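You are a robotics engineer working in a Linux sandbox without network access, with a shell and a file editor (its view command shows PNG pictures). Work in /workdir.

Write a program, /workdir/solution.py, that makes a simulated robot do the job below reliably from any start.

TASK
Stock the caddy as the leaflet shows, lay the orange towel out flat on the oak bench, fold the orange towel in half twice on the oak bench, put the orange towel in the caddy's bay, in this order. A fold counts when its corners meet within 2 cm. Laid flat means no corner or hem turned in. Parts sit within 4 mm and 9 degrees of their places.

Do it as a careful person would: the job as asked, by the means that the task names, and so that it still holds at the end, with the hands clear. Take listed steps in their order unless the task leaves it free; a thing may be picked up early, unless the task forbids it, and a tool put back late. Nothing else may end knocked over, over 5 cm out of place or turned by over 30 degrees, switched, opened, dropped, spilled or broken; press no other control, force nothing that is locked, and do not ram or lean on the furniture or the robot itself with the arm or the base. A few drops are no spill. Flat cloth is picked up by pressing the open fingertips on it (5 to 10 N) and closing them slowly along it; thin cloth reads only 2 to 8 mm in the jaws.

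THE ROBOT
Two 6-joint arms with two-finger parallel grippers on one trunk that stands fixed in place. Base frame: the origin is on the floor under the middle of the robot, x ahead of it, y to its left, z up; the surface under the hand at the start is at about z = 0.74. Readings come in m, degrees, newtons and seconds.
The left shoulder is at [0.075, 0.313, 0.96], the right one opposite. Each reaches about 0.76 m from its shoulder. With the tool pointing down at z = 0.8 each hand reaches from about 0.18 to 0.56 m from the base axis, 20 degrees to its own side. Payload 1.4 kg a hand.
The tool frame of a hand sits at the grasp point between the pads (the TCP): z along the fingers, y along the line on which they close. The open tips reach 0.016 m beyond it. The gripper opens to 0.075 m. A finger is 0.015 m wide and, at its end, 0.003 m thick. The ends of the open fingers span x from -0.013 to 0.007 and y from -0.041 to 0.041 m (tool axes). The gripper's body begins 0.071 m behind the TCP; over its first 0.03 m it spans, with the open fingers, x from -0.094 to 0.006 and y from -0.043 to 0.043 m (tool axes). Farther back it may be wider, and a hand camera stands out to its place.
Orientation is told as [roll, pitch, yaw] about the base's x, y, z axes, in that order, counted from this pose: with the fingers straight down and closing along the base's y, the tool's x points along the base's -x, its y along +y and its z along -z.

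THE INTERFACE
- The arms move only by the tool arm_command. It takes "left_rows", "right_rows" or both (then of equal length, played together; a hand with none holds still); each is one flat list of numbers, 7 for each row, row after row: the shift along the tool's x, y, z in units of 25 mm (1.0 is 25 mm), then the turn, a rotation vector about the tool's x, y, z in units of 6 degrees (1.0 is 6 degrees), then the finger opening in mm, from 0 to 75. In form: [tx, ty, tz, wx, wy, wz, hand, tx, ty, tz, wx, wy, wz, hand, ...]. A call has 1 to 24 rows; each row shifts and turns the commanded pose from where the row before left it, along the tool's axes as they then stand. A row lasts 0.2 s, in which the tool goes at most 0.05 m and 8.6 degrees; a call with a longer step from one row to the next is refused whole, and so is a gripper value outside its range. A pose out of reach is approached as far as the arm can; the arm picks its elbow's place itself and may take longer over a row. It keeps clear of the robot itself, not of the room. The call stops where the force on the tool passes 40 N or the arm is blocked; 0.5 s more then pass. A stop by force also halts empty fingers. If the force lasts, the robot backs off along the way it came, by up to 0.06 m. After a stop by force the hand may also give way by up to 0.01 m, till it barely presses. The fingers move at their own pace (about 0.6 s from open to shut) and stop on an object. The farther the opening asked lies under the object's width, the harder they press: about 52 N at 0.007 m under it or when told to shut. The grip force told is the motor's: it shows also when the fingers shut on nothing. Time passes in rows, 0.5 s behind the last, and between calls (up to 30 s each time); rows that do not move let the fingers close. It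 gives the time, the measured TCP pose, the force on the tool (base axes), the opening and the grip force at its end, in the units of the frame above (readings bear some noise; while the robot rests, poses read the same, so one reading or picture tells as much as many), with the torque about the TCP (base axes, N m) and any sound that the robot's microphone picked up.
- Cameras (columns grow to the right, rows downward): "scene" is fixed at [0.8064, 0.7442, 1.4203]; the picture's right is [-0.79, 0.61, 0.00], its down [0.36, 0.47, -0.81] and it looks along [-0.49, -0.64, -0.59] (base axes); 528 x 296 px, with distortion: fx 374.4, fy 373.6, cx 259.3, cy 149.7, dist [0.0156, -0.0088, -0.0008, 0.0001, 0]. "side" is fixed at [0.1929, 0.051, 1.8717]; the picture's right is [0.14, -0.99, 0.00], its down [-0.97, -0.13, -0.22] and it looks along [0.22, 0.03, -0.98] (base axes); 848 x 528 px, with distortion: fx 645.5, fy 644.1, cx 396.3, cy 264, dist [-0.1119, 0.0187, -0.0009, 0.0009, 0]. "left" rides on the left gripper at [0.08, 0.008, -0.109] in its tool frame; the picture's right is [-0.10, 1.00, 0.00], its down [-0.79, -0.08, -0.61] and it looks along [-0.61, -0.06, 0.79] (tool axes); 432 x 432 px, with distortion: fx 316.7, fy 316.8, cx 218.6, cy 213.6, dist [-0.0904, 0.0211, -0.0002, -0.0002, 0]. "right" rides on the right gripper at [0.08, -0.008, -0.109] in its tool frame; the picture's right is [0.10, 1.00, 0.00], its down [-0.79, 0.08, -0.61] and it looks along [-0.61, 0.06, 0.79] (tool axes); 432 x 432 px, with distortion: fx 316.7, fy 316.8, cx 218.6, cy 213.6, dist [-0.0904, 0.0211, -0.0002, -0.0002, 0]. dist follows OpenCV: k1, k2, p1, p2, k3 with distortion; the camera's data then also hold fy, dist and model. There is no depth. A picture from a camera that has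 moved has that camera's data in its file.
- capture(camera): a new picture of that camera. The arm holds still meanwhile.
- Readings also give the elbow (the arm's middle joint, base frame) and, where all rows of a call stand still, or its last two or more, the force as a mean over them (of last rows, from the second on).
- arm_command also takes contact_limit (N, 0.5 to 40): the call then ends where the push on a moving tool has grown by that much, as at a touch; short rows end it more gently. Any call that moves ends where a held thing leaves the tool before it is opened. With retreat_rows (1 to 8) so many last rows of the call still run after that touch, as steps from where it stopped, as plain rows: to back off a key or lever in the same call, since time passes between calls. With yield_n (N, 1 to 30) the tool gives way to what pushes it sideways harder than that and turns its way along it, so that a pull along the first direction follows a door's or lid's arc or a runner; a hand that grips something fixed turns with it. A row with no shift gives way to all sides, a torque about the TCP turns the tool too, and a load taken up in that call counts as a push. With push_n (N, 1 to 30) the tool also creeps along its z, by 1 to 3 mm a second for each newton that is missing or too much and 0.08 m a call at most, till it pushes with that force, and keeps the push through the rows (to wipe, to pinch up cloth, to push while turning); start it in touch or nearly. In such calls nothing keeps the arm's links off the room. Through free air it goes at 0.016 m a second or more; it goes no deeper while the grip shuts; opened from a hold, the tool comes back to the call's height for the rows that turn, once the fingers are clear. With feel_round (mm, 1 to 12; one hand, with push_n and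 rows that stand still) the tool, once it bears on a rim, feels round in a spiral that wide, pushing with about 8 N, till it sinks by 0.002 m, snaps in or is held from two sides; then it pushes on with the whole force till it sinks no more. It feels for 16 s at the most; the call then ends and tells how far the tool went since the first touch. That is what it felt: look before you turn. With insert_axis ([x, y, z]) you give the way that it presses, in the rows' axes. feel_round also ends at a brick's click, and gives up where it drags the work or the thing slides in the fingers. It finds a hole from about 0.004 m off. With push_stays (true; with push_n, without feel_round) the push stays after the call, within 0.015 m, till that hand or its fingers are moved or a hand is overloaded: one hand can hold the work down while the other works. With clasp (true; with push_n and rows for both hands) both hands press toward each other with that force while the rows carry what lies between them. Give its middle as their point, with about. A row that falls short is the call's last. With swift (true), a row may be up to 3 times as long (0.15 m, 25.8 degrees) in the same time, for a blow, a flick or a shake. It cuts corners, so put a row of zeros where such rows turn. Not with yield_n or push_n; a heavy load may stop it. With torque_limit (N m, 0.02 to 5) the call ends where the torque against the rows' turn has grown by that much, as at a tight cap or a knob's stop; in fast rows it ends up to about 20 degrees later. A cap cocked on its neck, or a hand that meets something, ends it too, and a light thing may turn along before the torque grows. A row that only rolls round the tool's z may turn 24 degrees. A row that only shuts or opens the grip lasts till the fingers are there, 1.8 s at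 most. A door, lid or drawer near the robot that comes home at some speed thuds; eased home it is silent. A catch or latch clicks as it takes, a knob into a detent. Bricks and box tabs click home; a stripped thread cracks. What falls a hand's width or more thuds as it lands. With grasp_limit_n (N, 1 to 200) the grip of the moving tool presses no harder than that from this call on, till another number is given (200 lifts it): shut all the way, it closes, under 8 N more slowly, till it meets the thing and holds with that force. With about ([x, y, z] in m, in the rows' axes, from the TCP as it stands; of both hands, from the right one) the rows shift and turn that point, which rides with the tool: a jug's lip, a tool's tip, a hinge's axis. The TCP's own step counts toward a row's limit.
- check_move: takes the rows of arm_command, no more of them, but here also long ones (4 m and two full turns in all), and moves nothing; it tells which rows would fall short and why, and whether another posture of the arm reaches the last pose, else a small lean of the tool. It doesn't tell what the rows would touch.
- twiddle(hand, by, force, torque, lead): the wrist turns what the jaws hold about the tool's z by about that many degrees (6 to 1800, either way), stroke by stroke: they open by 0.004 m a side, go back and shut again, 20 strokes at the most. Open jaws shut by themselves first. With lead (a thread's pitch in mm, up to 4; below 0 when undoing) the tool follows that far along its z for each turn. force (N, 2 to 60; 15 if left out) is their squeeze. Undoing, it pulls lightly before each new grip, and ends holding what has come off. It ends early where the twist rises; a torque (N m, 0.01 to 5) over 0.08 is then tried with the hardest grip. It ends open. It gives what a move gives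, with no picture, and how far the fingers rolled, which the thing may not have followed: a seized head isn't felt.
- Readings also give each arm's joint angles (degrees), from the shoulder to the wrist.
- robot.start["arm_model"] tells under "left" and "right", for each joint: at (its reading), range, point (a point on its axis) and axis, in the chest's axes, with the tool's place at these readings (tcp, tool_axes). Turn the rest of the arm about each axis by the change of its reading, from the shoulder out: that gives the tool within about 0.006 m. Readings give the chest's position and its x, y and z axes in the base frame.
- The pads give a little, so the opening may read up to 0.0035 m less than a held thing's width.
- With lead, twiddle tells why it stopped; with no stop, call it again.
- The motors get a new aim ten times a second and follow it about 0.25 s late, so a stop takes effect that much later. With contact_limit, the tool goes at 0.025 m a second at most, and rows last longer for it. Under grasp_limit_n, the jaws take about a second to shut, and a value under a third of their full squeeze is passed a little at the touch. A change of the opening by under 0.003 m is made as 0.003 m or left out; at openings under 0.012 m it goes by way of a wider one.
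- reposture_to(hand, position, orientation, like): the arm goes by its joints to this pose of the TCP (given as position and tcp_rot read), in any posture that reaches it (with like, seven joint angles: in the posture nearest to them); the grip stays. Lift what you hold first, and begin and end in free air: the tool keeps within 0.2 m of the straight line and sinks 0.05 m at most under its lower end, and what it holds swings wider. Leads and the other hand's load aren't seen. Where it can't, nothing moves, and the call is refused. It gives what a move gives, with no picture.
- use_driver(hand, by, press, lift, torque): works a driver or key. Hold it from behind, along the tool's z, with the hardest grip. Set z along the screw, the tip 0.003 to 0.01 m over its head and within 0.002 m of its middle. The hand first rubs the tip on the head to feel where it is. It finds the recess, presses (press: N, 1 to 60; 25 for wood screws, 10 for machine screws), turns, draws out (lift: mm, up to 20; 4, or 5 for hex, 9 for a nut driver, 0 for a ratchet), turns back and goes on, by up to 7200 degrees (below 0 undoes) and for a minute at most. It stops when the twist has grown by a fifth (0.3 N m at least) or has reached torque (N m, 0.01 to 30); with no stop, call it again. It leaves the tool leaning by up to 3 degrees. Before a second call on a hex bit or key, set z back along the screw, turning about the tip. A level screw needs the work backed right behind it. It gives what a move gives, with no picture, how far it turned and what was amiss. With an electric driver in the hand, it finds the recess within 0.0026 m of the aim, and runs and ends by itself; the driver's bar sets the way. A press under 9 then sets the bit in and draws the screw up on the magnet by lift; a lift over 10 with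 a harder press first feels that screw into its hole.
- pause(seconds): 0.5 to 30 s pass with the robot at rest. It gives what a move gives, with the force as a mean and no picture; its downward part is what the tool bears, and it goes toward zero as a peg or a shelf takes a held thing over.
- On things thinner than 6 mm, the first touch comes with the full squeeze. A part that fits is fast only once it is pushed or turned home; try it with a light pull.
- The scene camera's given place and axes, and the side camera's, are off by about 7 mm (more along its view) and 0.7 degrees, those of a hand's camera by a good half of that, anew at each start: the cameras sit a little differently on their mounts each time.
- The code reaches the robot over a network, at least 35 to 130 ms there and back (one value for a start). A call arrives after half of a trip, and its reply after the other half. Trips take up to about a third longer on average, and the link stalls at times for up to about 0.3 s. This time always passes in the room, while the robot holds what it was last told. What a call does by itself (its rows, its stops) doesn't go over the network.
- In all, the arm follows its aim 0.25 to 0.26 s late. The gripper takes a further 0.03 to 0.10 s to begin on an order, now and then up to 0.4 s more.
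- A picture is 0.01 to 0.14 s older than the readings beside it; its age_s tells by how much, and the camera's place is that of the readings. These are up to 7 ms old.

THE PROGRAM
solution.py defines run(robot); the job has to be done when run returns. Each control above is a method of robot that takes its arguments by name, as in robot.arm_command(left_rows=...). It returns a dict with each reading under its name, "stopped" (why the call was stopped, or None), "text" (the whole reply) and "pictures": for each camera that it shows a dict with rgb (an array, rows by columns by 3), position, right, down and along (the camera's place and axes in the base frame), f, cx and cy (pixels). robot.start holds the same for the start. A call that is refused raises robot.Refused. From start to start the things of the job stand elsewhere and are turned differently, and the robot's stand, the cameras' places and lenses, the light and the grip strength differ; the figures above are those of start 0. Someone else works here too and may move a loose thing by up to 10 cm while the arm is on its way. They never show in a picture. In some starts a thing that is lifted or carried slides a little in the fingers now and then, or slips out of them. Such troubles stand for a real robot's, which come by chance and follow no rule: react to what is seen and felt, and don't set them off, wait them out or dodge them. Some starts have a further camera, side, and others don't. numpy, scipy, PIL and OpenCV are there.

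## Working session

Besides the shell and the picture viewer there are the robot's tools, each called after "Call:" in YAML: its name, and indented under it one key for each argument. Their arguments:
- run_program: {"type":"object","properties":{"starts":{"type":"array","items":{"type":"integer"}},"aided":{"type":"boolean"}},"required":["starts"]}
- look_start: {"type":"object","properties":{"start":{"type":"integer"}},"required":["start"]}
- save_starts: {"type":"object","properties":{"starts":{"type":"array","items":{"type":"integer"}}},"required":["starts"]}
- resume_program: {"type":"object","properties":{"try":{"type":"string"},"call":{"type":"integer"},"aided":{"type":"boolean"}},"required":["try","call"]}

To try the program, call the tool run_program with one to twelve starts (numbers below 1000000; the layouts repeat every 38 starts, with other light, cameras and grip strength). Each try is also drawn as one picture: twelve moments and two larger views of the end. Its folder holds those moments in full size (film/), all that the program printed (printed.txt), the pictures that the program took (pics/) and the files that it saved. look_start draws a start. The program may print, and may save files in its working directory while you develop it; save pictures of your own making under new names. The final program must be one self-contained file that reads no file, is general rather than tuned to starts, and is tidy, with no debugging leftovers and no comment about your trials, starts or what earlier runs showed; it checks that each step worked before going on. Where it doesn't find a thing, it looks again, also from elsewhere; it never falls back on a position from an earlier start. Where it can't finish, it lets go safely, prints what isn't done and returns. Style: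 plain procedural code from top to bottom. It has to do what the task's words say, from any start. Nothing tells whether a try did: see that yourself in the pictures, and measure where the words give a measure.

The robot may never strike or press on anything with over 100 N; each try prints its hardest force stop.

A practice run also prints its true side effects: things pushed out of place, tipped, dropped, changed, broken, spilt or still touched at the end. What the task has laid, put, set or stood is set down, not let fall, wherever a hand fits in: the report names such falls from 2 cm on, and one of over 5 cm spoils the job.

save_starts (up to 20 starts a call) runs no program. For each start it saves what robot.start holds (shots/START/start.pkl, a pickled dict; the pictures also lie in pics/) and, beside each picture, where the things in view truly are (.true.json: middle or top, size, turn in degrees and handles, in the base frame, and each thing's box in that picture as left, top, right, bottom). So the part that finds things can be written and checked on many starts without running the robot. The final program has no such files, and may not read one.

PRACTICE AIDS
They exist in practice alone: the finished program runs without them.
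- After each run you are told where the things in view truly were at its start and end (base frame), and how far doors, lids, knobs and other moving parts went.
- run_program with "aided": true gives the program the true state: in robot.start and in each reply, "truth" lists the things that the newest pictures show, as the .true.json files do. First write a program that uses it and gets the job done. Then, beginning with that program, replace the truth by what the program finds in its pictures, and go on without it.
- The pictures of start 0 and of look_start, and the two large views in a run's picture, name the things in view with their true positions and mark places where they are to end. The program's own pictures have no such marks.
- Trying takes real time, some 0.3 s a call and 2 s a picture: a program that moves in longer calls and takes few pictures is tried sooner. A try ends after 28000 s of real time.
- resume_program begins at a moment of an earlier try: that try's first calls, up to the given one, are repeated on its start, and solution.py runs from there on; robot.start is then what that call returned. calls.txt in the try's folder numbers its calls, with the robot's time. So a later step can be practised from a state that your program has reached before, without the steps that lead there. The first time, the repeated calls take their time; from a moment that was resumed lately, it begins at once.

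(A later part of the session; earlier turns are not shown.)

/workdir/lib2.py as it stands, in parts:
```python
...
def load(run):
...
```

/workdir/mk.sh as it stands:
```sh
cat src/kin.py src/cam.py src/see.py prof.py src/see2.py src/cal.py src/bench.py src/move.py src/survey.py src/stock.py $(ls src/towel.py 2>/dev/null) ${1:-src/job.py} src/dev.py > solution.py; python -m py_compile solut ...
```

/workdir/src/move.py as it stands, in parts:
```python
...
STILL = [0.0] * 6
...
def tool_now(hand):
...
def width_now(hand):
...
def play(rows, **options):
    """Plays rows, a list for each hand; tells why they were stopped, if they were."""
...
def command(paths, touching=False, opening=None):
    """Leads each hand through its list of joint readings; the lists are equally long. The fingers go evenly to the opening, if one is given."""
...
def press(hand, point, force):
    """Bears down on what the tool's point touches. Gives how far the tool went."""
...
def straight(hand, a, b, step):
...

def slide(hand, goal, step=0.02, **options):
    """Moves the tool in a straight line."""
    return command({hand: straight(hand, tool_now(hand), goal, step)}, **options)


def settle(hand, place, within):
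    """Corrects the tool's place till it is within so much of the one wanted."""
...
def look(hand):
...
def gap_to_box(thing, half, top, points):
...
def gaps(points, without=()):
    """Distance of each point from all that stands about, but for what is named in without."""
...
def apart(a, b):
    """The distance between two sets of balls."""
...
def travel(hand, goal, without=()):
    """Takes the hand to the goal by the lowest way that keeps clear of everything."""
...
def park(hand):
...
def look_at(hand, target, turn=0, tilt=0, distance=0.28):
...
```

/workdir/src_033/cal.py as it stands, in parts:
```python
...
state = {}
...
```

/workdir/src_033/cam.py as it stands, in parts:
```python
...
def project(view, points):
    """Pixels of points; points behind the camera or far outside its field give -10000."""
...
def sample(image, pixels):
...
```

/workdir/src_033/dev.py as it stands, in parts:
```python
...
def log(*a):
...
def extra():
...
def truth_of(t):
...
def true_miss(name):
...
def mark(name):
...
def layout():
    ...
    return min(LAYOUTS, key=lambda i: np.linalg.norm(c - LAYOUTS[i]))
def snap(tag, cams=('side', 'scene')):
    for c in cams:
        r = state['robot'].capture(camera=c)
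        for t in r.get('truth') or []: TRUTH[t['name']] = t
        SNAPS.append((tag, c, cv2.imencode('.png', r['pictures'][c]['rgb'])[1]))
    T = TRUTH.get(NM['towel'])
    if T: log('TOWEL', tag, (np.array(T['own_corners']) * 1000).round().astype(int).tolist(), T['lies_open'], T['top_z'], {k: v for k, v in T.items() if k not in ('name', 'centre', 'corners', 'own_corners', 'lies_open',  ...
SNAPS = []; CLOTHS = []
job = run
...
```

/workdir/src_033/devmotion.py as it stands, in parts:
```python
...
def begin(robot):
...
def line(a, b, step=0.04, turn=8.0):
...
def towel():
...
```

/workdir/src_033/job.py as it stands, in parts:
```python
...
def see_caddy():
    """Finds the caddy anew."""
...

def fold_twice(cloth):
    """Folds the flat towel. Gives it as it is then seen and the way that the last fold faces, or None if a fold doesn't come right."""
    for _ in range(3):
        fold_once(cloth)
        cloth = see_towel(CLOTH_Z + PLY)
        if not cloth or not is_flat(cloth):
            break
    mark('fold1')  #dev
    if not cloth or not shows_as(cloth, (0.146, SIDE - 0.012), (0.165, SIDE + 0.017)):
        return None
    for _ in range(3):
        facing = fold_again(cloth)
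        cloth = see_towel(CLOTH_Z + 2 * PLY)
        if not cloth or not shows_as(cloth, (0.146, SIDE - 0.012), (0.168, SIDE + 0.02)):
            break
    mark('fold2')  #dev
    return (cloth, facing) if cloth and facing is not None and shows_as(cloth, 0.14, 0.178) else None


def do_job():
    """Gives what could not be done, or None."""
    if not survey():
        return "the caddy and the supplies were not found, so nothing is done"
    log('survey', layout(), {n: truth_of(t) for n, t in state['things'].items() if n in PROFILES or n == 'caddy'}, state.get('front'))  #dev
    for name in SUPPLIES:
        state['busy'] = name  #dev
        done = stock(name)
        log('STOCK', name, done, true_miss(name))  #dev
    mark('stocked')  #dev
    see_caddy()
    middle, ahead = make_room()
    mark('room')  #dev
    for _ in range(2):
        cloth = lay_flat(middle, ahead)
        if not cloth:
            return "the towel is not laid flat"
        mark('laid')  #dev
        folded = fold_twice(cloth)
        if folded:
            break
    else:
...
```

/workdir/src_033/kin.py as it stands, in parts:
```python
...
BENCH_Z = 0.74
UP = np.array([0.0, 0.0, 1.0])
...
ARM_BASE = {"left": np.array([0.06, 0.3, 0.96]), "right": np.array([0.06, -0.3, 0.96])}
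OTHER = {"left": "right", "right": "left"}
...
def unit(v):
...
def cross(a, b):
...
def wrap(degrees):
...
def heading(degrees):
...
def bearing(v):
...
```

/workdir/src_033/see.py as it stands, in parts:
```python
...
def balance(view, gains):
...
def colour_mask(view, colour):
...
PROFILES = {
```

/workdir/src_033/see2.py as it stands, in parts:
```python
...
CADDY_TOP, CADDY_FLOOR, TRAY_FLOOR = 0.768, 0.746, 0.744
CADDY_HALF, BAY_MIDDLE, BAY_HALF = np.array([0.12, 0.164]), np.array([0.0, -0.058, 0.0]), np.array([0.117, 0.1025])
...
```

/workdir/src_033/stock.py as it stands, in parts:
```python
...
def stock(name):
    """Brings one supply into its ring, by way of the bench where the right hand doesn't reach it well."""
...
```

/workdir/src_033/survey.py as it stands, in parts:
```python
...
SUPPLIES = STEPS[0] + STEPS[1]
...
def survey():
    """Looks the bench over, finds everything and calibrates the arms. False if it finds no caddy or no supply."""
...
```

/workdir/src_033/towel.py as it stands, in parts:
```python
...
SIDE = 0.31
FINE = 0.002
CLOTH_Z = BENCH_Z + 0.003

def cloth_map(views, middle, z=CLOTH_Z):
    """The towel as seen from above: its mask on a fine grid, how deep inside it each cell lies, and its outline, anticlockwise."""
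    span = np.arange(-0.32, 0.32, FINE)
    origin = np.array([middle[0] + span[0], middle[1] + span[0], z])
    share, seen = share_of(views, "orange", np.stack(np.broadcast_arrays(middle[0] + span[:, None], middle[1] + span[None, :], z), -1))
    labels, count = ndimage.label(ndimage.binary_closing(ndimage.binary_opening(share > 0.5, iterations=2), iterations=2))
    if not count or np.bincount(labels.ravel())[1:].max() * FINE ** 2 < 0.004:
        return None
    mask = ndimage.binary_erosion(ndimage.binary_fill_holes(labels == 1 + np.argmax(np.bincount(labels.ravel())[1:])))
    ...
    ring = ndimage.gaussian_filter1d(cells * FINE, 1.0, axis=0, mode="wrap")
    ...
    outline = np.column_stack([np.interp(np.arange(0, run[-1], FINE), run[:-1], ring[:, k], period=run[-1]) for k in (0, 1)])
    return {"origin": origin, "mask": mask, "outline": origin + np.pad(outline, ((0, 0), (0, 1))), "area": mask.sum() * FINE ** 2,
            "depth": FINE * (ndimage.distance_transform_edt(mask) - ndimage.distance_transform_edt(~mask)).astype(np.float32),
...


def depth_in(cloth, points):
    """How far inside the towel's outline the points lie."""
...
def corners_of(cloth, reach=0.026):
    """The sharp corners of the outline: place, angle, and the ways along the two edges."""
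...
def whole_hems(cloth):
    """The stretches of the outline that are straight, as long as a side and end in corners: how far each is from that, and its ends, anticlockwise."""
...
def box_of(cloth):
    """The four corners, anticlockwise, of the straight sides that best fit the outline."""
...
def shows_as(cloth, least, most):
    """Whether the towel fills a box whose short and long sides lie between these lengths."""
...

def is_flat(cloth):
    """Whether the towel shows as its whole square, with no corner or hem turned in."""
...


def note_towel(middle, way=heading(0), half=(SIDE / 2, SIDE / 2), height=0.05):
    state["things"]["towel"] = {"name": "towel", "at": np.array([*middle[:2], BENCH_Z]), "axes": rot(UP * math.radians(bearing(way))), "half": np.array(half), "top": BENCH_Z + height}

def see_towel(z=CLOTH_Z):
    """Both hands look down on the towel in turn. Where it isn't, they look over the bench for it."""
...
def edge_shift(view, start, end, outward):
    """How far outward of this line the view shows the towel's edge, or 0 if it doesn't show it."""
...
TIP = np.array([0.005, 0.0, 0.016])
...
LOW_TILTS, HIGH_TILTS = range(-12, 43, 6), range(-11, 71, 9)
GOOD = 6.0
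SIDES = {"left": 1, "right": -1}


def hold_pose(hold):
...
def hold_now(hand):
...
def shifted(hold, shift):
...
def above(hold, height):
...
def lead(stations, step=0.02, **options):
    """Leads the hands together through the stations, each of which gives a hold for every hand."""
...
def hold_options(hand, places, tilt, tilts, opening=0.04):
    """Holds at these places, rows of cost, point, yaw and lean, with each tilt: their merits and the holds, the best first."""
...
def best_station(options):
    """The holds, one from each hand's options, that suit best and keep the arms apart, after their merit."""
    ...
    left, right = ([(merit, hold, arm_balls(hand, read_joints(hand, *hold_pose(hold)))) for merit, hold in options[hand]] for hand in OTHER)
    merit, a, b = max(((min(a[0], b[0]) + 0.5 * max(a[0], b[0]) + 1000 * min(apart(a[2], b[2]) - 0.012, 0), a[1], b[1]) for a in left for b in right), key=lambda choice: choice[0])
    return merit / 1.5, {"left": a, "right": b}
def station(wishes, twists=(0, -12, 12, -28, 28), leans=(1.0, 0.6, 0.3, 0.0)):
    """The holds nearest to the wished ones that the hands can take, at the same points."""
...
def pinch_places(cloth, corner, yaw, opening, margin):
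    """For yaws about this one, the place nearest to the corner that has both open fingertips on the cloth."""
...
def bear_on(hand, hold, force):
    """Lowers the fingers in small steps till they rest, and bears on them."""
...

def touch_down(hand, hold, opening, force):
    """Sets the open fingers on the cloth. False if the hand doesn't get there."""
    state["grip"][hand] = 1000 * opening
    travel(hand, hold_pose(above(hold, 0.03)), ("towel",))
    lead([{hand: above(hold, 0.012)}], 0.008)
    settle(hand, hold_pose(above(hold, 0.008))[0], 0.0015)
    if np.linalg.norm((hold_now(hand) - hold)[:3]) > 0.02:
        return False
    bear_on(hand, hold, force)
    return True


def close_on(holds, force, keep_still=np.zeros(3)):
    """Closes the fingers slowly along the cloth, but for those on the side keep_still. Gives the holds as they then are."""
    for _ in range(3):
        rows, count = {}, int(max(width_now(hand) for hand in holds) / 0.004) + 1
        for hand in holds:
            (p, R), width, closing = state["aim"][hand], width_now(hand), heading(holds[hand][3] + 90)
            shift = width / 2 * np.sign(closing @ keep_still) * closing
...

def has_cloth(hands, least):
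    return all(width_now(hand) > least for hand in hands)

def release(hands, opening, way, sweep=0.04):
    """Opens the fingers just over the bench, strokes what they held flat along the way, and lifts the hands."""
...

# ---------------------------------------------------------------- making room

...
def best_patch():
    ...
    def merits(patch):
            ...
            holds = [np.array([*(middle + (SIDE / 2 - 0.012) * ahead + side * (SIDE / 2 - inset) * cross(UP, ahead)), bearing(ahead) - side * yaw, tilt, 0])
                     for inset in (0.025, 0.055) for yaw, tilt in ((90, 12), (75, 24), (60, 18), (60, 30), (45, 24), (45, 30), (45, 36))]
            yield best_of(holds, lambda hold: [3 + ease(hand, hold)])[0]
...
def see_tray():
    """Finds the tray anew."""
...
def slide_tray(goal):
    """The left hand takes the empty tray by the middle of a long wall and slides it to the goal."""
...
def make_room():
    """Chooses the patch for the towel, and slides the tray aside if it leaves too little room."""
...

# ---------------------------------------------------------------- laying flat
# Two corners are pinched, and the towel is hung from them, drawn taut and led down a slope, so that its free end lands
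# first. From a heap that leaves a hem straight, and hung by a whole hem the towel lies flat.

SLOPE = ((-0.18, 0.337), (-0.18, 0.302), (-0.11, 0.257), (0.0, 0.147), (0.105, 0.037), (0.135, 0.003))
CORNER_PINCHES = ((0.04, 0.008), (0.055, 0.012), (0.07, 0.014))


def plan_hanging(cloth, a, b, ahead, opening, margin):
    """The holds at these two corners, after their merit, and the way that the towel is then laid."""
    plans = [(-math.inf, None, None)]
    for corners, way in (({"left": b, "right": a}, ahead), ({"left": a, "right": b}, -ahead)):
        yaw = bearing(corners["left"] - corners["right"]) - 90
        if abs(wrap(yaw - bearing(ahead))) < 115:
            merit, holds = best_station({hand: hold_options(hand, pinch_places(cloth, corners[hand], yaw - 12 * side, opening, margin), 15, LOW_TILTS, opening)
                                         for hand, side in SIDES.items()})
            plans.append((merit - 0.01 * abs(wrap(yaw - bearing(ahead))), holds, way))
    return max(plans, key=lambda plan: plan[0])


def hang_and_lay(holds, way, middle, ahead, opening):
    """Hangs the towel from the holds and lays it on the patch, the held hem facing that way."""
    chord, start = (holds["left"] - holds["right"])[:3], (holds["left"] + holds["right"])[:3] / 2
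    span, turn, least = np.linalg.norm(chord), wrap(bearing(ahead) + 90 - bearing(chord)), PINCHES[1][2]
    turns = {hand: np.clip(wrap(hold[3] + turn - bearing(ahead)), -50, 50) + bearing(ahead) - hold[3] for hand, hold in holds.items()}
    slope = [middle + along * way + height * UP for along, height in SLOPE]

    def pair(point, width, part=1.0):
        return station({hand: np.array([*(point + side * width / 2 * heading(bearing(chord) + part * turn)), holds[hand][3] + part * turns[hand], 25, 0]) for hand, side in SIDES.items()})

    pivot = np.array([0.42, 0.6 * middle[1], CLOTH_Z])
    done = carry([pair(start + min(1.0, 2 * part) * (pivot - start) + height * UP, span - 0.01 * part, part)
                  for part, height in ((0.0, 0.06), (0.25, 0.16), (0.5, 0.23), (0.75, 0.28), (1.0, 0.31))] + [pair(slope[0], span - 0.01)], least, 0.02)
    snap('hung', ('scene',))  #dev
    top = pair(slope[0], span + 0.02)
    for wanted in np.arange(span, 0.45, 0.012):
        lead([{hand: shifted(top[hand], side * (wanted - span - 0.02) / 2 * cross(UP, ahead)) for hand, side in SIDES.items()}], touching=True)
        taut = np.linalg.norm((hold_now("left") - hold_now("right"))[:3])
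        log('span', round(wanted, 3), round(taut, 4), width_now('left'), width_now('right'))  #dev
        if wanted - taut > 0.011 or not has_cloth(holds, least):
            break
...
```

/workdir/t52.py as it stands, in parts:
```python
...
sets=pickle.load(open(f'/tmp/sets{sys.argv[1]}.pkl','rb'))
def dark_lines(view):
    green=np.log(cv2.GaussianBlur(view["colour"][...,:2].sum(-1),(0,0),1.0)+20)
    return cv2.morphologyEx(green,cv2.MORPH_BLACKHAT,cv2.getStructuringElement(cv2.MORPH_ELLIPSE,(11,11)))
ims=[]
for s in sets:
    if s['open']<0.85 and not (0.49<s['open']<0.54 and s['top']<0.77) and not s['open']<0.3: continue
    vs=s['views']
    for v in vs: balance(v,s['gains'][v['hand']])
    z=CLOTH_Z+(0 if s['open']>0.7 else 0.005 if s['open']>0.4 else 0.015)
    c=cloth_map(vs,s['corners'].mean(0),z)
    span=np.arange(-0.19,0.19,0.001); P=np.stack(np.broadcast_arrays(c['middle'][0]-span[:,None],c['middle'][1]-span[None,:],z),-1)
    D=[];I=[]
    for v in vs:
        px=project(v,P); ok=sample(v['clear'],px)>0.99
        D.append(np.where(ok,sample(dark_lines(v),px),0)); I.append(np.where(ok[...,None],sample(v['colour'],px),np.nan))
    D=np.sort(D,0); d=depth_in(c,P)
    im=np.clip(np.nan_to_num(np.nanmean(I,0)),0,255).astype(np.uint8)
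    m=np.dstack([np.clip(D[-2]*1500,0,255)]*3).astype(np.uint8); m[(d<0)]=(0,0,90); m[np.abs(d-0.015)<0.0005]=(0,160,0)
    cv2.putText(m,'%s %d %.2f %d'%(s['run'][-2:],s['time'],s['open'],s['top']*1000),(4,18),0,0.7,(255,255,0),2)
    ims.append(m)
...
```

```bash
cd /workdir; python - <<'E'
s=open('src/move.py').read()
s=s.replace('''def slide(hand, goal, step=0.02, **options):
    """Moves the tool in a straight line."""
    return command({hand: straight(hand, tool_now(hand), goal, step)}, **options)''','''def slide(hand, goal, step=0.02):
    """Moves the tool in a straight line."""
    return command({hand: straight(hand, tool_now(hand), goal, step)})''')
open('src/move.py','w').write(s)

s=open('src/towel.py').read()
def between(a,b): return s[s.index(a):s.index(b)]
# ---- seeing
s=s.replace(between('def cloth_map(','    labels, count = ndimage.label(ndimage.binary_closing(ndimage.binary_opening(share'),'''def dark_lines(view):
    """How much darker each pixel is than what lies to both sides of it, as at a crease or a loose edge."""
    shade = np.log(cv2.GaussianBlur(view["colour"][..., :2].sum(-1), (0, 0), 1.0) + 20)
    return cv2.morphologyEx(shade, cv2.MORPH_BLACKHAT, cv2.getStructuringElement(cv2.MORPH_ELLIPSE, (11, 11)))


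def cloth_map(views, middle, z=CLOTH_Z):
    """The towel as seen from above on a fine grid: how deep inside it each cell lies, its creases, and its outline, anticlockwise.

    A view that is at odds with the others is left out."""
    span = np.arange(-0.32, 0.32, FINE)
    points = np.stack(np.broadcast_arrays(middle[0] + span[:, None], middle[1] + span[None, :], z), -1)
    layers = np.array([[sample(image, pixels) for image in (view["clear"], colour_mask(view, "orange"), dark_lines(view))] for view in views for pixels in [project(view, points)]])
    clear, orange, dark = np.moveaxis(layers * (layers[:, :1] > 0.99), 1, 0)
    odds = (clear * np.abs(orange - orange.sum(0) / np.maximum(clear.sum(0), 1))).sum((1, 2)) * FINE ** 2
    log('odds', odds.round(4))  #dev
    clear, orange, dark = (layer[odds < 0.003 + 1.6 * np.median(odds)] for layer in (clear, orange, dark))
    origin, seen, share = points[0, 0], clear.sum(0), orange.sum(0) / np.maximum(clear.sum(0), 1)
''')
s=s.replace('''    return {"origin": origin, "mask": mask, "outline"''','''    return {"origin": origin, "creases": (dark > 0.06).sum(0) >= 2, "outline"''')
s=s.replace(between('def is_flat(','def note_towel('),'''def creased(cloth, depth):
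    """Whether a crease or a loose edge shows farther inside the outline than this."""
    log('creases', [int((cloth["creases"] & (cloth["depth"] > d)).sum()) for d in (0.008, 0.012, 0.016, 0.02, 0.03)])  #dev
    return (cloth["creases"] & (cloth["depth"] > depth)).sum() > 12


def is_flat(cloth):
    """Whether the towel shows as its whole square, with no corner or hem turned in."""
    return shows_as(cloth, SIDE - 0.017, SIDE + 0.016) and not creased(cloth, 0.01)


''')
s=s.replace('''def see_towel(z=CLOTH_Z):''','''def see_towel(z=CLOTH_Z):''')
# ---- handling
s=s.replace('apart(a[2], b[2]) - 0.012, 0)','apart(a[2], b[2]) - 0.022, 0)')
s=s.replace(between('def touch_down(','def close_on('),'''def touch_down(hand, hold, opening, force):
    """Sets the open fingers on the cloth. False if the hand doesn't get there."""
    state["grip"][hand], hover = 1000 * opening, min(hold[2] - BENCH_Z, 0.007) + 0.007
    travel(hand, hold_pose(above(hold, hover + 0.022)), ("towel",))
    lead([{hand: above(hold, hover + 0.004)}], 0.008)
    settle(hand, hold_pose(above(hold, hover))[0], 0.0015)
    if np.linalg.norm((hold_now(hand) - above(hold, hover))[:3]) > 0.018:
        return False
    bear_on(hand, hold, force)
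    return True


def closing_way(hold, way):
    """The level line along which the fingers close, pointing more or less that way."""
    return heading(hold[3] + 90) * np.sign(heading(hold[3] + 90) @ way)


''')
s=s.replace(between('def close_on(','def has_cloth('),'''def close_on(holds, force, inward):
    """Closes the fingers slowly along the cloth; those on the inward side, if there is one, stay where they are."""
    for _ in range(3):
        rows, count = {}, int(max(width_now(hand) for hand in holds) / 0.004) + 1
        for hand, hold in holds.items():
            (p, R), width = state["aim"][hand], width_now(hand)
            shift = width / 2 * closing_way(hold, inward)
            state["aim"][hand], state["grip"][hand] = (p + shift, R), 0.0
            rows[hand] = [[*(shift @ R / count / 0.025), 0, 0, 0, 1000 * w] for w in np.linspace(width, 0, count + 1)[1:]] + [STILL + [0.0]] * 2
        if not play(rows, grasp_limit_n=200):
            break
        for hand in holds:
            state["grip"][hand] = 1000 * width_now(hand)
            press(hand, TIP, force)
    for hand in holds: log('closed', hand, np.round((hold_now(hand) - holds[hand]) * [1000, 1000, 1000, 1, 1, 1], 1), state['reply'][hand + '_contact_force'], width_now(hand), extra())  #dev


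''')
s=s.replace(between('def release(','# ---------------------------------------------------------------- making room'),'''def release(ways, opening, stroke=0.0, onward=np.zeros(3)):
    """Opens the fingers bit by bit while the hands right themselves; of each pair only the one that is ahead along the hand's way moves.

    The other then strokes flat what they held, along that way and onward, and the hands go up."""
    holds = {hand: hold_now(hand) for hand in ways}
    ways = {hand: closing_way(holds[hand], way) for hand, way in ways.items()}
    stations = [{hand: shifted(hold, part * (opening - width_now(hand)) / 2 * ways[hand]) * [1, 1, 1, 1, 1, (1 - part) ** 2] for hand, hold in holds.items()}
                for part in np.linspace(0, 1, 9)[1:]]
    lead(stations, touching=True, opening=opening)
    snap('opened', ('scene',))  #dev
    if stroke:
        lead([{hand: shifted(hold, stroke * (unit(ways[hand] + onward) + 0.2 * UP)) for hand, hold in stations[-1].items()}], 0.006, touching=True)
    lead([station({hand: above(hold_now(hand), 0.055) for hand in holds}, (0,))], 0.01)


def pinch(holds, opening, force, inward, least):
    """Presses the open fingers on the cloth, closes them along it and lifts a little. Lets go again if the jaws hold too little.

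    Gives the holds with the fingers shut where the inner one stood, at the height at which each hand has felt the cloth."""
    if all(touch_down(hand, hold, opening, force) for hand, hold in holds.items()):
        for hand in holds: look(hand)  #dev
        felt = {hand: np.array([*(hold_now(hand) + np.pad(opening / 2 * closing_way(hold, inward), (0, 3)))[:2],
                                CLOTH_Z + np.clip(hold_now(hand)[2] - hold[2], -0.004, 0.003), *hold[3:]]) for hand, hold in holds.items()}
        close_on(holds, force, inward)
        lead([{hand: np.array([*hold_now(hand)[:2], hold[2] + 0.01, *hold[3:]]) for hand, hold in holds.items()}], 0.004)
        if has_cloth(holds, least):
            return felt
    log('PINCH FAILED', [width_now(hand) for hand in holds])  #dev
    release({hand: -inward for hand in holds}, opening)
    return None


def carry(stations, least, step=0.015):
    """Leads the hands through the stations with the cloth. False if they lose it or don't get there."""
    for _ in range(3):
        if not lead(stations, step, touching=True) or not has_cloth(stations[0], least):
            break
        away = [sum(np.linalg.norm((hold_now(hand) - hold)[:3]) for hand, hold in holds.items()) for holds in stations]
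        stations = stations[min(int(np.argmin(away)) + 1, len(stations) - 1):]
    return has_cloth(stations[0], least) and all(np.linalg.norm((hold_now(hand) - hold)[:3]) < 0.04 for hand, hold in stations[-1].items())


def put_down(hands):
    """Lowers the hands, and what cloth they still hold, to the nearest free part of the bench, and lets go there."""
    log('PUT DOWN', [width_now(hand) for hand in hands])  #dev
    here = {hand: hold_now(hand) for hand in hands}
    shifts = sorted((np.array([x, y, 0]) for x in np.arange(-0.2, 0.21, 0.02) for y in np.arange(-0.5, 0.51, 0.02)), key=np.linalg.norm)
    places = {hand: np.array([*hold[:2], CLOTH_Z + 0.025]) for hand, hold in here.items()}
    shift = next((shift for shift in shifts for points in [shift + list(places.values())]
                  if gaps(points, ("towel", "bench")).min() > 0.06 and points[:, 0].min() > max(state["front"] + 0.04, 0.27)), shifts[0])
    if any(width_now(hand) > THINNEST for hand in hands):
        carry([station({hand: shifted(hold, shift) for hand, hold in here.items()}),
               station({hand: np.array([*(places[hand] + shift), hold[3], 10, 0]) for hand, hold in here.items()})], -1)
    release({hand: np.zeros(3) for hand in hands}, 0.05)


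''')
s=s.replace('''GOOD = 6.0
''','''GOOD = 6.0
THINNEST = 0.0016
''')
s=s.replace('for yaw, tilt in ((90, 12), (75, 24), (60, 18), (60, 30), (45, 24), (45, 30), (45, 36))]','for yaw, tilt in ((60, 18), (60, 30), (45, 24), (45, 30), (45, 36))]')
# ---- laying, folding, stowing
s=s[:s.index('# ---------------------------------------------------------------- laying flat')]+'''# ---------------------------------------------------------------- laying flat
# Two corners are pinched, and the towel is hung from them, drawn taut and led down a slope, so that its free end lands
# first. From a heap that leaves a hem straight, and hung by a whole hem the towel lies flat.

CORNER_PINCHES = ((0.05, 0.008), (0.06, 0.012), (0.07, 0.014))
NEAREST_HANDS = 0.19


def slope_to(middle, way):
    """The points of the slope on which a hanging towel is laid on the patch, clear of the leaflet and of the bench's edge."""
    top, foot = -0.19, 0.135
    if way[0] < -0.7:
        top = next((along for along in np.arange(top, -0.12, 0.005) if gaps(np.array([middle + along * way + side * cross(UP, way) for side in (-0.15, 0.15)]),
                                                                          ("bench", "towel", "tray", "caddy") + SUPPLIES).min() > 0.035), -0.12)
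        foot = min(top + 0.325, middle[0] - max(state["front"] + 0.035, 0.25))
    return [middle + top * way + 0.337 * UP] + [middle + (top + part * (foot - top)) * way + (0.29 - 0.287 * part) * UP for part in (0, 0.25, 0.55, 0.88, 1)]


def plan_hanging(cloth, a, b, ahead, opening, margin):
    """The holds at these two corners, after their merit, and the way that the towel is then laid."""
    plans = [(-math.inf, None, None)]
    for corners, way in (({"left": b, "right": a}, ahead), ({"left": a, "right": b}, -ahead)):
        yaw = bearing(corners["left"] - corners["right"]) - 90
        if abs(wrap(yaw - bearing(ahead))) < 115:
            merit, holds = best_station({hand: hold_options(hand, pinch_places(cloth, corners[hand], yaw - 12 * side, opening, margin), 15, LOW_TILTS, opening)
                                         for hand, side in SIDES.items()})
            plans.append((merit - 0.01 * abs(wrap(yaw - bearing(ahead))), holds, way))
    return max(plans, key=lambda plan: plan[0])


def hang_and_lay(holds, way, middle, ahead, opening):
    """Hangs the towel from the holds and lays it on the patch, the held hem facing that way."""
    chord, start = (holds["left"] - holds["right"])[:3], (holds["left"] + holds["right"])[:3] / 2
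    span, turn = np.linalg.norm(chord), wrap(bearing(ahead) + 90 - bearing(chord))
    turns = {hand: np.clip(wrap(hold[3] + turn - bearing(ahead)), -50, 50) + bearing(ahead) - hold[3] for hand, hold in holds.items()}
    slope, left = slope_to(middle, way), cross(UP, ahead)

    def pair(point, width, part=1.0):
        return station({hand: np.array([*(point + side * width / 2 * heading(bearing(chord) + part * turn)), holds[hand][3] + part * turns[hand], 25, 0]) for hand, side in SIDES.items()})

    pivot = np.array([0.42, 0.6 * middle[1], CLOTH_Z])
    done = carry([pair(start + min(1.0, 2 * part) * (pivot - start) + height * UP, span - 0.01 * part, part)
                  for part, height in ((0.0, 0.06), (0.25, 0.16), (0.5, 0.23), (0.75, 0.28), (1.0, 0.31))] + [pair(slope[0], span - 0.01)], THINNEST, 0.02)
    snap('hung', ('scene',))  #dev
    if done:
        top = pair(slope[0], span + 0.02)
        for wanted in np.arange(span, 0.45, 0.012):
            lead([{hand: shifted(top[hand], side * (wanted - span - 0.02) / 2 * left) for hand, side in SIDES.items()}], touching=True)
            taut = np.linalg.norm((hold_now("left") - hold_now("right"))[:3])
            log('span', round(wanted, 3), round(taut, 4), width_now('left'), width_now('right'))  #dev
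            if wanted - taut > 0.011 or not has_cloth(holds, THINNEST):
                break
        snap('taut', ('scene',))  #dev
        done = carry([pair(point, min(taut, SIDE)) for point in slope[1:]], -1, 0.02)
        snap('lain', ('scene',))  #dev
    if done:
        release({hand: side * left for hand, side in SIDES.items()}, opening, 0.022, way)
    else:
        put_down(holds)
    note_towel(middle, ahead)


def draw_out(cloth, facing, middle, opening, margin):
    """One hand takes the corner that faces this way and draws the towel out long across the patch. False if it catches nothing."""
    plans = []
    for turn in (0, 90, 180, 270):
        corner = cloth["outline"][np.argmax(cloth["outline"] @ heading(facing + turn))]
        for hand in OTHER:
            merit, hold = hold_options(hand, pinch_places(cloth, corner, bearing(corner - ARM_BASE[hand]), opening, margin), 15, LOW_TILTS, opening)[0]
            plans.append((min(merit, 0.1 * merit) - 0.01 * turn, hand, hold))
    _, hand, hold = max(plans, key=lambda plan: plan[0])
    log('draw out', hand, hold.round(3))  #dev
    if not pinch({hand: hold}, opening, 8, np.zeros(3), THINNEST):
        return False
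    way = heading(90 * SIDES[hand])
    slope = [np.array([*point, bearing(point - ARM_BASE[hand]), 20, 0]) for point in slope_to(np.array([0.42, *middle[1:]]), way)]
    lifted = [shifted(hold, part * (slope[0] - hold)[:3] * [1, 1, 0] + height * UP) for part, height in ((0, 0.08), (0.1, 0.22), (0.3, 0.32))]
    if carry([station({hand: step}) for step in lifted + slope], THINNEST, 0.02):
        release({hand: way}, opening)
    else:
        put_down([hand])
    note_towel(middle)
    return True


def corner_pairs(cloth, facing, held):
    """Pairs of corners to hang the towel by, after their faults: whole hems, best the far one but not the one last held, and the outermost corners to each side."""
    pairs = [(fault + np.interp(out[0], (-1, 0, 1), (2, 4, 0)) + 6 * (held is not None and out @ held > 0.7), a, b) for fault, a, b in whole_hems(cloth) for out in [cross(unit(b - a), UP)]]
    points = np.array([corner["at"] for corner in corners_of(cloth)] if len(corners_of(cloth)) > 2 else cloth["outline"])
    for quarter in range(4):
        ends = [points[np.argmax(points @ np.array([heading(facing + 90 * quarter + side) for side in (-spread, spread)]).T, axis=0)] for spread in (45, 65, 85)]
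        pairs += [(11 + 2 * quarter, a, b) for a, b in ends if np.linalg.norm(b - a) > NEAREST_HANDS + 0.02][:1]
    return sorted(pairs, key=lambda pair: pair[0])


def plan_laying(cloth, facing, held, missed, ahead):
    """The best holds to hang the towel by, and the way to lay it, or None if the hands can't well take any. Pairs that were missed come last."""
    opening, margin = CORNER_PINCHES[len(missed) % 3]
    plans = []
    for fault, a, b in corner_pairs(cloth, facing, held):
        fault += 4 * sum(np.linalg.norm((a + b) / 2 - place) < 0.04 for place in missed[1:])
        if not plans or 0.3 * GOOD - fault > max(plan[0] for plan in plans):
            merit, holds, way = plan_hanging(cloth, a, b, ahead, opening, margin)
            plans += [(min(merit, 0.3 * merit) - fault, holds, way)] * bool(merit > -5)
            log('pair', round(fault, 1), a[:2].round(3), b[:2].round(3), round(merit, 1), holds and {h[0]: v[[0, 1, 3, 4]].round(3).tolist() for h, v in holds.items()})  #dev
    return max(plans, key=lambda plan: plan[0], default=(0, None, None))[1:]


def lay_flat(middle, ahead):
    """Spreads the towel on the patch. Gives it as it is then seen, or None."""
    missed, held = [], None
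    for count in range(16):
        cloth = see_towel()
        if not cloth or (is_flat(cloth) and np.linalg.norm(cloth["middle"] - middle) < 0.04):
            return cloth
        opening, margin = CORNER_PINCHES[len(missed) % 3]
        holds, way = plan_laying(cloth, 15 + 90 * (count - len(missed)), held, missed, ahead)
        if not holds or len(missed) > 3:
            missed, held = [] if draw_out(cloth, 45 + 90 * count, middle, opening, margin) else missed + [cloth["middle"]], None
        elif felt := pinch(holds, opening, 8, np.zeros(3), THINNEST):
            snap('pinched', ('scene',))  #dev
            hang_and_lay(felt, way, middle, ahead, opening)
            missed, held = [], way
        else:
            missed.append((holds["left"] + holds["right"])[:3] / 2)
    return None


# ---------------------------------------------------------------- folding
# A hem is pinched across, with the outer finger on the bench just beyond it, so that only a curl stands in the jaws.
# It is carried over in an arc, and the hand leans on to lay that curl out flat.

ARC = ((0.14, 0.045), (0.37, 0.08), (0.63, 0.08), (0.84, 0.05), (0.97, 0.012), (1.0, 0.0))
PLY, BEYOND = 0.006, 0.005
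# By the number of layers: the opening, the push, how much lower the outer fingertip stands, and the least that the shut jaws read when they hold them all.
PINCHES = {1: (0.048, 7, 0.0035, THINNEST), 2: (0.056, 12, 0.0075, 0.0053), 4: (0.066, 12, 0.013, 0.0135)}


def leaning(yaw, way, angle):
    """The lean that lays the hand over toward the way."""
    return -angle * float(heading(yaw + 90) @ way)


def edge_options(hand, cloth, points, outward, twists, layers, opening):
    """Holds across the towel's edge at one of these points and with one of these twists, the first liked best."""
    step, places = PINCHES[layers][2], []
    for rank, point in enumerate(points):
        edge = point + np.clip(depth_in(cloth, [point])[0], -0.01, 0.01) * outward
        for order, twist in enumerate(twists):
            out = heading(bearing(outward) + twist)
            middle = np.array([*(edge + (BEYOND / (out @ outward) - opening / 2) * out)[:2], BENCH_Z + step / 2])
            places += [(0.8 * rank + 0.6 * order, middle, yaw, leaning(yaw, out, math.degrees(step / opening))) for yaw in wrap(bearing(out) + np.array([-90, 90]))]
    return hold_options(hand, places, 10, LOW_TILTS, opening)


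def mirrored(vector, way):
    return vector - 2 * (vector @ way) * way


def arc(holds, ends, way, parts):
    """The stations on which the hands carry a hem over to the ends."""
    stations = []
    for part, height in parts:
        wishes = {}
        for hand, hold in holds.items():
            yaw = hold[3] + part * wrap(bearing(mirrored(heading(hold[3]), way)) - hold[3])
            wishes[hand] = np.array([*(hold[:3] + part * (ends[hand] - hold[:3]) + height * UP), yaw, min(hold[4], 20), leaning(yaw, way, 35 * part)])
        stations.append(station(wishes))
    return stations


def turn_over(holds, ends, way, layers, opening, edges):
    """Carries the held hem over to lie at the ends. On the way each hand looks at the edges, rows of two ends and the way outward, that it is to meet."""
    least = 0.7 * PINCHES[layers][3]
    ends = {hand: np.array([*end[:2], holds[hand][2] + 2 * layers * PLY]) for hand, end in ends.items()}
    done = carry(arc(holds, ends, way, ARC[:4]), least)
    if done:
        for hand in holds:
            view, moved = look(hand), np.zeros(3)
            for start, end, outward in edges[hand]:
                moved += edge_shift(view, start + moved, end + moved, outward) * outward
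            ends[hand] = ends[hand] + moved
        snap('over', ('scene',))  #dev
        stations = arc(holds, ends, way, ARC[4:])
        done = carry(stations, least, 0.01)
    if not done:
        put_down(holds)
        return
    for hand, hold in stations[-1].items():
        settle(hand, hold_pose(hold)[0], 0.002)
        log('down', hand, np.round(hold_now(hand), 4), np.round(hold, 4)); look(hand)  #dev
    snap('down', ('scene',))  #dev
    release({hand: way for hand in holds}, opening, 0.03)


def fold_once(cloth, misses):
    """Both hands take the far corners and lay them on the near ones. False if they don't catch them.

    The top layer is laid a little to the right: it is the inner one of the second fold, and then comes out longer on the left."""
    box = box_of(cloth)
    near, far = (dict(zip(("right", "left"), sorted(part, key=lambda corner: corner[1]))) for part in np.split(box[np.argsort(box[:, 0])], 2))
    way = unit(sum(near.values()) - sum(far.values()))
    outward = {hand: unit(far[hand] - far[OTHER[hand]]) for hand in far}
    opening, force, _, least = PINCHES[1]
    opening += 0.006 * misses
    merit, holds = best_station({hand: edge_options(hand, cloth, far[hand] - np.outer((0.01, 0.025, 0.045), outward[hand]), -way, side * np.array([45, 37, 30]), 1, opening) for hand, side in SIDES.items()})
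    log('fold1', round(merit, 1), holds)  #dev
    holds = pinch(holds, opening, force, way, least)
    if holds:
        log('holds', holds); snap('1pinched', ('scene',))  #dev
        ends = {hand: near[hand] + mirrored(hold[:3] - far[hand], way) + 0.002 * way + 0.003 * outward[hand] + 0.006 * outward["right"] for hand, hold in holds.items()}
        edges = {hand: [(corner - 0.02 * outward[hand], corner - 0.06 * outward[hand], way), (corner - 0.006 * way, corner - 0.04 * way, outward[hand])] for hand, corner in near.items()}
        note_towel(box.mean(0) + SIDE / 4 * way, way, (SIDE / 4, SIDE / 2))
        turn_over(holds, ends, way, 1, opening, edges)
    return bool(holds)


def fold_again(cloth, misses):
    """One hand takes the strip's left end and lays it on the right end. False if it doesn't catch both layers."""
    box = box_of(cloth)
    met, taken = (part[np.argsort(part[:, 0])] for part in np.split(box[np.argsort(box[:, 1])], 2))
    way, plans = unit(met.mean(0) - taken.mean(0)), []
    opening, force, _, least = PINCHES[2]
    opening += 0.006 * misses
    first = (0.078, 0.058, 0.042)[layout() % 3]  #dev
    for hand in OTHER:
        merit, hold = edge_options(hand, cloth, taken[0] + np.outer((first, 0.078), unit(taken[1] - taken[0])), -way, (0, -12, 12), 2, opening)[0]
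        end = (2, met[0] + mirrored(hold[:3] - taken[0], way) + 0.025 * UP, hold[3], leaning(hold[3], way, 30))
        plans.append((min(merit, 2 + hold_options(hand, [end], 10, LOW_TILTS)[0][0]), hand, hold))
    log('fold2', first, [(round(p[0], 1), p[1], p[2].round(3)) for p in plans])  #dev
    _, hand, hold = max(plans, key=lambda plan: plan[0])
    holds = pinch({hand: hold}, opening, force, way, least)
    if holds:
        log('holds', holds); snap('2pinched', ('scene',))  #dev
        note_towel(box.mean(0) + SIDE / 4 * way, way, (SIDE / 4, SIDE / 4))
        turn_over(holds, {hand: met[0] + mirrored(holds[hand][:3] - taken[0], way) + 0.004 * way}, way, 2, opening, {hand: [(met[0], met[1], way)]})
    return bool(holds)


# ---------------------------------------------------------------- stowing
# The folded towel is pinched across the side where its four hems lie, so that none of them can slide. It hangs from there,
# is carried over the supplies and led down a ramp into the bay, so that its last fold lands first.

RAMP = ((-0.06, 0.29), (-0.085, 0.2), (-0.085, 0.135), (-0.04, 0.085), (0.005, 0.04), (0.02, 0.024))


def bay_middle():
    caddy = state["things"]["caddy"]
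    return np.array([*(caddy["at"] + caddy["axes"][:, :2] @ BAY_MIDDLE[:2])[:2], CADDY_FLOOR])


def ramp_holds(yaw, way):
    """The holds on the ramp into the bay."""
    return [np.array([*(bay_middle() + ahead * way + height * UP), yaw, 10, 0]) for ahead, height in RAMP]


def plan_stowing(cloth, opening):
    """The right hand's hold on the hems, after its merit; the way that they face now, and in the bay."""
    box = box_of(cloth)
    hems = box[np.argsort(box[:, 1])[:2]]
    outward, along, plans = unit(hems.mean(0) - box.mean(0)), bearing(state["things"]["caddy"]["axes"][:, 0]), []
    for merit, hold in {round(hold[3]): (merit, hold) for merit, hold in edge_options("right", cloth, [hems.mean(0)], outward, (0,), 4, opening)[::-1]}.values():
        for quarter in range(4):
            way = heading(along + 90 * quarter)
            turn = wrap(bearing(way) - bearing(outward))
            ramp = [hold_options("right", [(0.0, step[:3], step[3], 0.0)], 10, LOW_TILTS, opening)[0][0] for step in ramp_holds(hold[3] + turn, way)[2::3]]
            plans.append((min(merit, *ramp) - 0.01 * abs(turn) - 2 * (quarter % 2), hold, outward, way))
    return max(plans, key=lambda plan: plan[0])


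def stow(cloth, misses):
    """The right hand carries the twice folded towel into the caddy's bay. False if it doesn't catch all the layers."""
    opening, force, _, least = PINCHES[4]
    opening = (0.066, 0.056, 0.073)[layout() // 3 % 3]  #dev
    opening = min(opening + 0.004 * misses, 0.074)
    merit, hold, outward, way = plan_stowing(cloth, opening)
    log('stow', opening, round(merit, 1), hold.round(3), way.round(2))  #dev
    holds = pinch({"right": hold}, opening, force, -outward, least if misses < 2 else least / 2)
    if not holds:
        return False
    snap('3pinched', ('scene',)); look('right')  #dev
    ramp = ramp_holds(hold[3] + wrap(bearing(way) - bearing(outward)), way)
    lifted = [np.array([*(holds["right"][:3] - back * outward + height * UP), hold[3], hold[4], 0]) for back, height in ((0.03, 0.08), (0.06, 0.17), (0.06, 0.29))]
    done = carry([station({"right": step}) for step in lifted], least / 2)
    snap('3up', ('scene',)); look('right')  #dev
    done = done and carry([station({"right": step}) for step in ramp[:2]], least / 2)
    snap('3over', ('scene',)); look('right')  #dev
    if done and carry([station({"right": step}) for step in ramp[2:]], least / 2, 0.01):
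        snap('3down', ('scene',)); look('right')  #dev
        release({"right": way}, opening)
        note_towel(bay_middle(), way, (SIDE / 4, SIDE / 4))
    else:
        put_down(["right"])
    return True


def see_stowed():
    """The towel as the right hand sees it in the bay, or None."""
    park("left")
    state["grip"]["right"] = 75.0
    views = [look_at("right", bay_middle(), turn, tilt, 0.33) for turn, tilt in ((0, -15), (-50, -10), (50, -10))]
    return cloth_map([view for view in views if view], bay_middle(), CADDY_FLOOR + 2 * PLY) if any(views) else None


def is_stowed(cloth):
    """Whether the towel lies folded within the bay."""
    reach = np.abs(((cloth["outline"] - bay_middle()) @ state["things"]["caddy"]["axes"])[:, :2]).max(0)
    log('bay', (reach - BAY_HALF).round(3))  #dev
    return (reach < BAY_HALF + 0.006).all() and is_packet(cloth)


def is_strip(cloth):
    """Whether the towel shows as folded in half, corner on corner."""
    return shows_as(cloth, (0.144, SIDE - 0.017), (0.168, SIDE + 0.022)) and not creased(cloth, 0.026)


def is_packet(cloth):
    """Whether the towel shows as folded in half twice, corner on corner."""
    return shows_as(cloth, 0.135, 0.185) and not creased(cloth, 0.034)
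'''
open('src/towel.py','w').write(s)

s=open('src/job.py').read()
s=s[:s.index('def fold_twice')]+'''def fold_twice(cloth):
    """Folds the flat towel. Gives it as it is then seen, or None if a fold doesn't come right."""
    for fold, before, after, layers in ((fold_once, is_flat, is_strip, 2), (fold_again, is_strip, is_packet, 4)):
        for misses in range(4):
            fold(cloth, misses)
            cloth = see_towel(BENCH_Z + layers * PLY / 1.5)
            if not cloth or not before(cloth):
                break
        mark('fold%d' % (layers // 2))  #dev
        if not cloth or not after(cloth):
            return None
    return cloth


def stow_towel(cloth):
    """Puts the folded towel into the bay. False if it doesn't then lie there folded."""
    for misses in range(4):
        see_caddy()
        if stow(cloth, misses):
            cloth = see_stowed()
            snap('end', ('scene',))  #dev
            if cloth and is_stowed(cloth):
                return True
        cloth = see_towel(BENCH_Z + 4 * PLY / 1.5)
        if not cloth or not is_packet(cloth) or gap_to_box(state["things"]["caddy"], CADDY_HALF, CADDY_TOP, cloth["outline"]).min() < 0:
            break
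    return False


def do_job():
    """Gives what could not be done, or None."""
    if not survey():
        return "the caddy and the supplies were not found, so nothing is done"
    log('survey', layout(), {n: truth_of(t) for n, t in state['things'].items() if n in PROFILES or n == 'caddy'}, state.get('front'))  #dev
    for name in SUPPLIES:
        state['busy'] = name  #dev
        done = stock(name)
        log('STOCK', name, done, true_miss(name))  #dev
    mark('stocked')  #dev
    see_caddy()
    middle, ahead = make_room()
    mark('room')  #dev
    undone = None
    for _ in range(3):
        cloth = lay_flat(middle, ahead)
        mark('laid')  #dev
        folded = cloth and fold_twice(cloth)
        undone = "the towel is not laid flat" if not cloth else "the towel is not folded" if not folded else None if stow_towel(folded) else "the towel is not stowed"
        log('ROUND', undone)  #dev
        if not undone or not cloth:
            break
    if "tray home" in state:
        see_tray()
        slide_tray(state["tray home"])
    return undone


def run(robot):
    begin(robot)
    print(do_job() or "done")
    for hand in OTHER:
        park(hand)
'''
open('src/job.py','w').write(s)
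s=open('src/dev.py').read()
s=s.replace('''def snap(tag, cams=('side', 'scene')):
''','''def snap(tag, cams=('side', 'scene')):
    if tag == 'seen' and state['reply']['time'] > CAP: raise TimeoutError('cap')
''').replace("SNAPS = []; CLOTHS = []","SNAPS = []; CLOTHS = []; CAP = 1750")
open('src/dev.py','w').write(s)
E
sh mk.sh; grep -n '"mask"\]' src/*.py t41.py
```

```text
(no output)
```

```bash
cd /workdir; export OMP_NUM_THREADS=1; cat > t53.py <<'E'
from lib2 import *
import sys,time,itertools
import lib2
sets=pickle.load(open(f'/tmp/sets{sys.argv[1]}.pkl','rb'))
O=[]
lib2.log=lambda *a:O.append(a)
for s in sets:
    vs=s['views']
    for v in vs: balance(v,s['gains'][v['hand']])
    z=CLOTH_Z if s['open']>0.7 or s['top']>0.79 else 0.748 if s['open']>0.4 else 0.756
    O.clear(); t=time.time(); c=cloth_map(vs,s['corners'].mean(0),z); t=time.time()-t
    creased(c,0); box=box_of(c); sides=np.linalg.norm(box-np.roll(box,1,0),axis=1)
    C=s['corners'][:,:2]; D=sorted(np.linalg.norm(a-b) for a,b in itertools.combinations(C,2))
    od,cr=O[0][1],O[1][1]
    print(s['run'][-2:],s['time'],s['open'],int(s['top']*1000),'d',int(D[1]*1000),int(D[-1]*1000),'odds',(od*1e4).round().astype(int),'cr',cr,(sides*1000).round().astype(int),int(is_flat(c)),int(is_strip(c)),int(is_packet(c)),'%.1fs'%t)
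E
ls /tmp/sets033.pkl || python t51.py 033; python t53.py 033
```

```text
/tmp/sets033.pkl
40 619 0.39 800 d 135 262 odds [34 25 41 20] cr [830, 812, 800, 780, 618] [171 258 203 154] 0 0 0 0.2s
40 706 0.93 768 d 234 395 odds [18 13 15 18] cr [0, 0, 0, 0, 0] [324 274 281 341] 0 0 0 0.2s
40 779 0.95 760 d 304 439 odds [ 8  8 12 12] cr [10, 10, 10, 10, 10] [305 296 319 298] 1 0 0 0.2s
40 876 0.99 752 d 313 437 odds [ 9  8 11 14] cr [0, 0, 0, 0, 0] [315 315 302 317] 1 0 0 0.2s
40 942 0.98 748 d 309 439 odds [13 12 14 15] cr [0, 0, 0, 0, 0] [315 313 310 308] 1 0 0 0.2s
40 1034 0.51 769 d 14 313 odds [12  8 15 14] cr [0, 0, 0, 0, 0] [315 160 317 148] 0 1 0 0.2s
40 1087 0.33 789 d 17 199 odds [10 11 14 13] cr [676, 604, 551, 521, 418] [252 145 177 160] 0 0 0 0.2s
40 1104 0.33 789 d 17 199 odds [14  9 14 14] cr [655, 581, 530, 493, 404] [252 144 177 161] 0 0 0 0.2s
40 1169 0.33 790 d 22 216 odds [11  8 12  9] cr [756, 681, 592, 541, 342] [239 129 202 173] 0 0 0 0.1s
40 1243 0.34 785 d 24 208 odds [10  8 10 10] cr [940, 853, 770, 707, 458] [222 134 179 164] 0 0 0 0.1s
40 1331 0.26 811 d 58 260 odds [34 42 29 49] cr [142, 131, 119, 103, 67] [155 235 214 200] 0 0 0 0.1s
40 1425 0.44 793 d 171 323 odds [7 5 7 8] cr [422, 402, 383, 359, 295] [282 286 267  17] 0 0 0 0.1s
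40 1509 0.64 765 d 219 402 odds [5 4 7 4] cr [438, 431, 419, 406, 374] [325 264 341  90] 0 0 0 0.1s
40 1593 1.0 750 d 311 446 odds [13 12 13 16] cr [0, 0, 0, 0, 0] [314 314 305 316] 1 0 0 0.1s
40 1666 0.99 751 d 305 442 odds [ 9 11  8  7] cr [0, 0, 0, 0, 0] [309 316 312 311] 1 0 0 0.1s
40 1740 0.99 752 d 306 442 odds [ 9 11  8  8] cr [0, 0, 0, 0, 0] [312 316 310 310] 1 0 0 0.1s
40 1826 0.51 765 d 65 326 odds [10  6 12 11] cr [971, 943, 918, 896, 796] [314 153 318 150] 0 0 0 0.1s
40 1880 0.33 786 d 50 198 odds [10 10 11  9] cr [550, 520, 482, 455, 362] [202 139 210 166] 0 0 0 0.1s
43 683 0.38 795 d 151 273 odds [22 25 21 26] cr [1228, 1177, 1123, 1096, 921] [155 246 208 145] 0 0 0 0.1s
43 768 0.49 787 d 205 313 odds [22 20 23 21] cr [455, 447, 446, 439, 337] [180 263 217 184] 0 0 0 0.1s
43 868 0.81 773 d 244 368 odds [19 15 21 13] cr [581, 579, 577, 575, 553] [259 308 324 269] 0 0 0 0.1s
43 942 0.83 773 d 242 377 odds [17  9 14 12] cr [501, 501, 500, 495, 479] [258 320 322 265] 0 0 0 0.1s
43 1026 0.9 765 d 282 422 odds [14 12 13  8] cr [154, 144, 133, 120, 89] [289 301 319 283] 0 0 0 0.1s
43 1113 1.0 749 d 308 448 odds [18 14 15 11] cr [0, 0, 0, 0, 0] [319 317 305 314] 1 0 0 0.1s
43 1184 0.99 749 d 309 439 odds [494 181 178 163] cr [0, 0, 0, 0, 0] [331 295 281 324] 0 0 0 0.1s
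43 1201 0.99 749 d 309 439 odds [15 13 13 11] cr [0, 0, 0, 0, 0] [316 316 309 312] 1 0 0 0.1s
43 1292 0.53 765 d 15 312 odds [18 10 13 13] cr [372, 229, 94, 49, 2] [309 158 318 154] 0 1 0 0.1s
43 1347 0.27 782 d 5 18 odds [17 14 14 16] cr [50, 10, 0, 0, 0] [157 164 165 163] 0 0 1 0.1s
48 656 0.38 795 d 151 273 odds [41 33 39 36] cr [1071, 1046, 1001, 950, 867] [ 92 227 267 215] 0 0 0 0.1s
48 739 0.41 789 d 131 258 odds [16 12 13 18] cr [1022, 962, 899, 818, 593] [164 270 213 152] 0 0 0 0.2s
48 838 0.96 762 d 307 433 odds [17  8 12  8] cr [55, 26, 5, 0, 0] [317 319 291 314] 0 0 0 0.2s
48 935 0.93 763 d 293 429 odds [14  8 10  8] cr [0, 0, 0, 0, 0] [297 298 319 304] 1 0 0 0.2s
48 998 0.96 761 d 303 431 odds [12  7 12  7] cr [0, 0, 0, 0, 0] [300 303 316 308] 1 0 0 0.2s
48 1094 0.5 761 d 14 295 odds [12  6 11  6] cr [363, 322, 185, 94, 0] [294 146 319 166] 0 1 0 0.2s
48 1112 0.5 761 d 14 295 odds [14  7 11  6] cr [367, 319, 186, 96, 0] [294 146 320 167] 0 1 0 0.2s
48 1194 0.98 751 d 311 447 odds [12  8  8 10] cr [0, 0, 0, 0, 0] [301 319 317 302] 1 0 0 0.2s
48 1280 0.51 756 d 10 311 odds [10  6 11  5] cr [0, 0, 0, 0, 0] [310 156 313 149] 0 1 0 0.2s
48 1327 0.52 756 d 9 315 odds [12  7 12  5] cr [0, 0, 0, 0, 0] [314 155 316 149] 0 1 0 0.1s
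48 1390 0.28 779 d 9 20 odds [14  9 16  9] cr [87, 43, 0, 0, 0] [167 149 160 157] 0 0 1 0.2s
50 705 0.44 796 d 159 286 odds [25 21 20 17] cr [793, 767, 739, 719, 630] [200 252 199 180] 0 0 0 0.1s
50 796 0.45 794 d 158 285 odds [21 20 21 15] cr [768, 741, 720, 698, 619] [155 217 267 206] 0 0 0 0.1s
50 894 0.79 777 d 240 370 odds [25 27 27 25] cr [0, 0, 0, 0, 0] [315 300 218 321] 0 0 0 0.2s
50 996 0.97 758 d 295 437 odds [13 13 15 14] cr [0, 0, 0, 0, 0] [304 316 310 310] 0 0 0 0.2s
50 1057 0.98 757 d 295 438 odds [16 13 14 16] cr [0, 0, 0, 0, 0] [304 315 311 311] 0 0 0 0.1s
50 1121 0.97 758 d 295 437 odds [16 13 15 16] cr [0, 0, 0, 0, 0] [303 317 312 309] 0 0 0 0.1s
50 1211 0.9 761 d 296 427 odds [ 9 12 10 14] cr [158, 155, 149, 142, 126] [287 297 318 293] 0 0 0 0.2s
50 1294 0.86 776 d 272 419 odds [12  9 10 16] cr [110, 109, 109, 109, 109] [262 324 332 254] 0 0 0 0.1s
50 1375 0.99 750 d 312 441 odds [10  9 11 13] cr [0, 0, 0, 0, 0] [318 321 308 311] 1 0 0 0.1s
50 1462 0.51 761 d 7 313 odds [18  9 17  6] cr [0, 0, 0, 0, 0] [314 154 320 151] 0 1 0 0.1s
50 1519 0.27 777 d 8 20 odds [16  8 17  8] cr [95, 68, 1, 0, 0] [163 149 153 155] 0 0 1 0.2s
```

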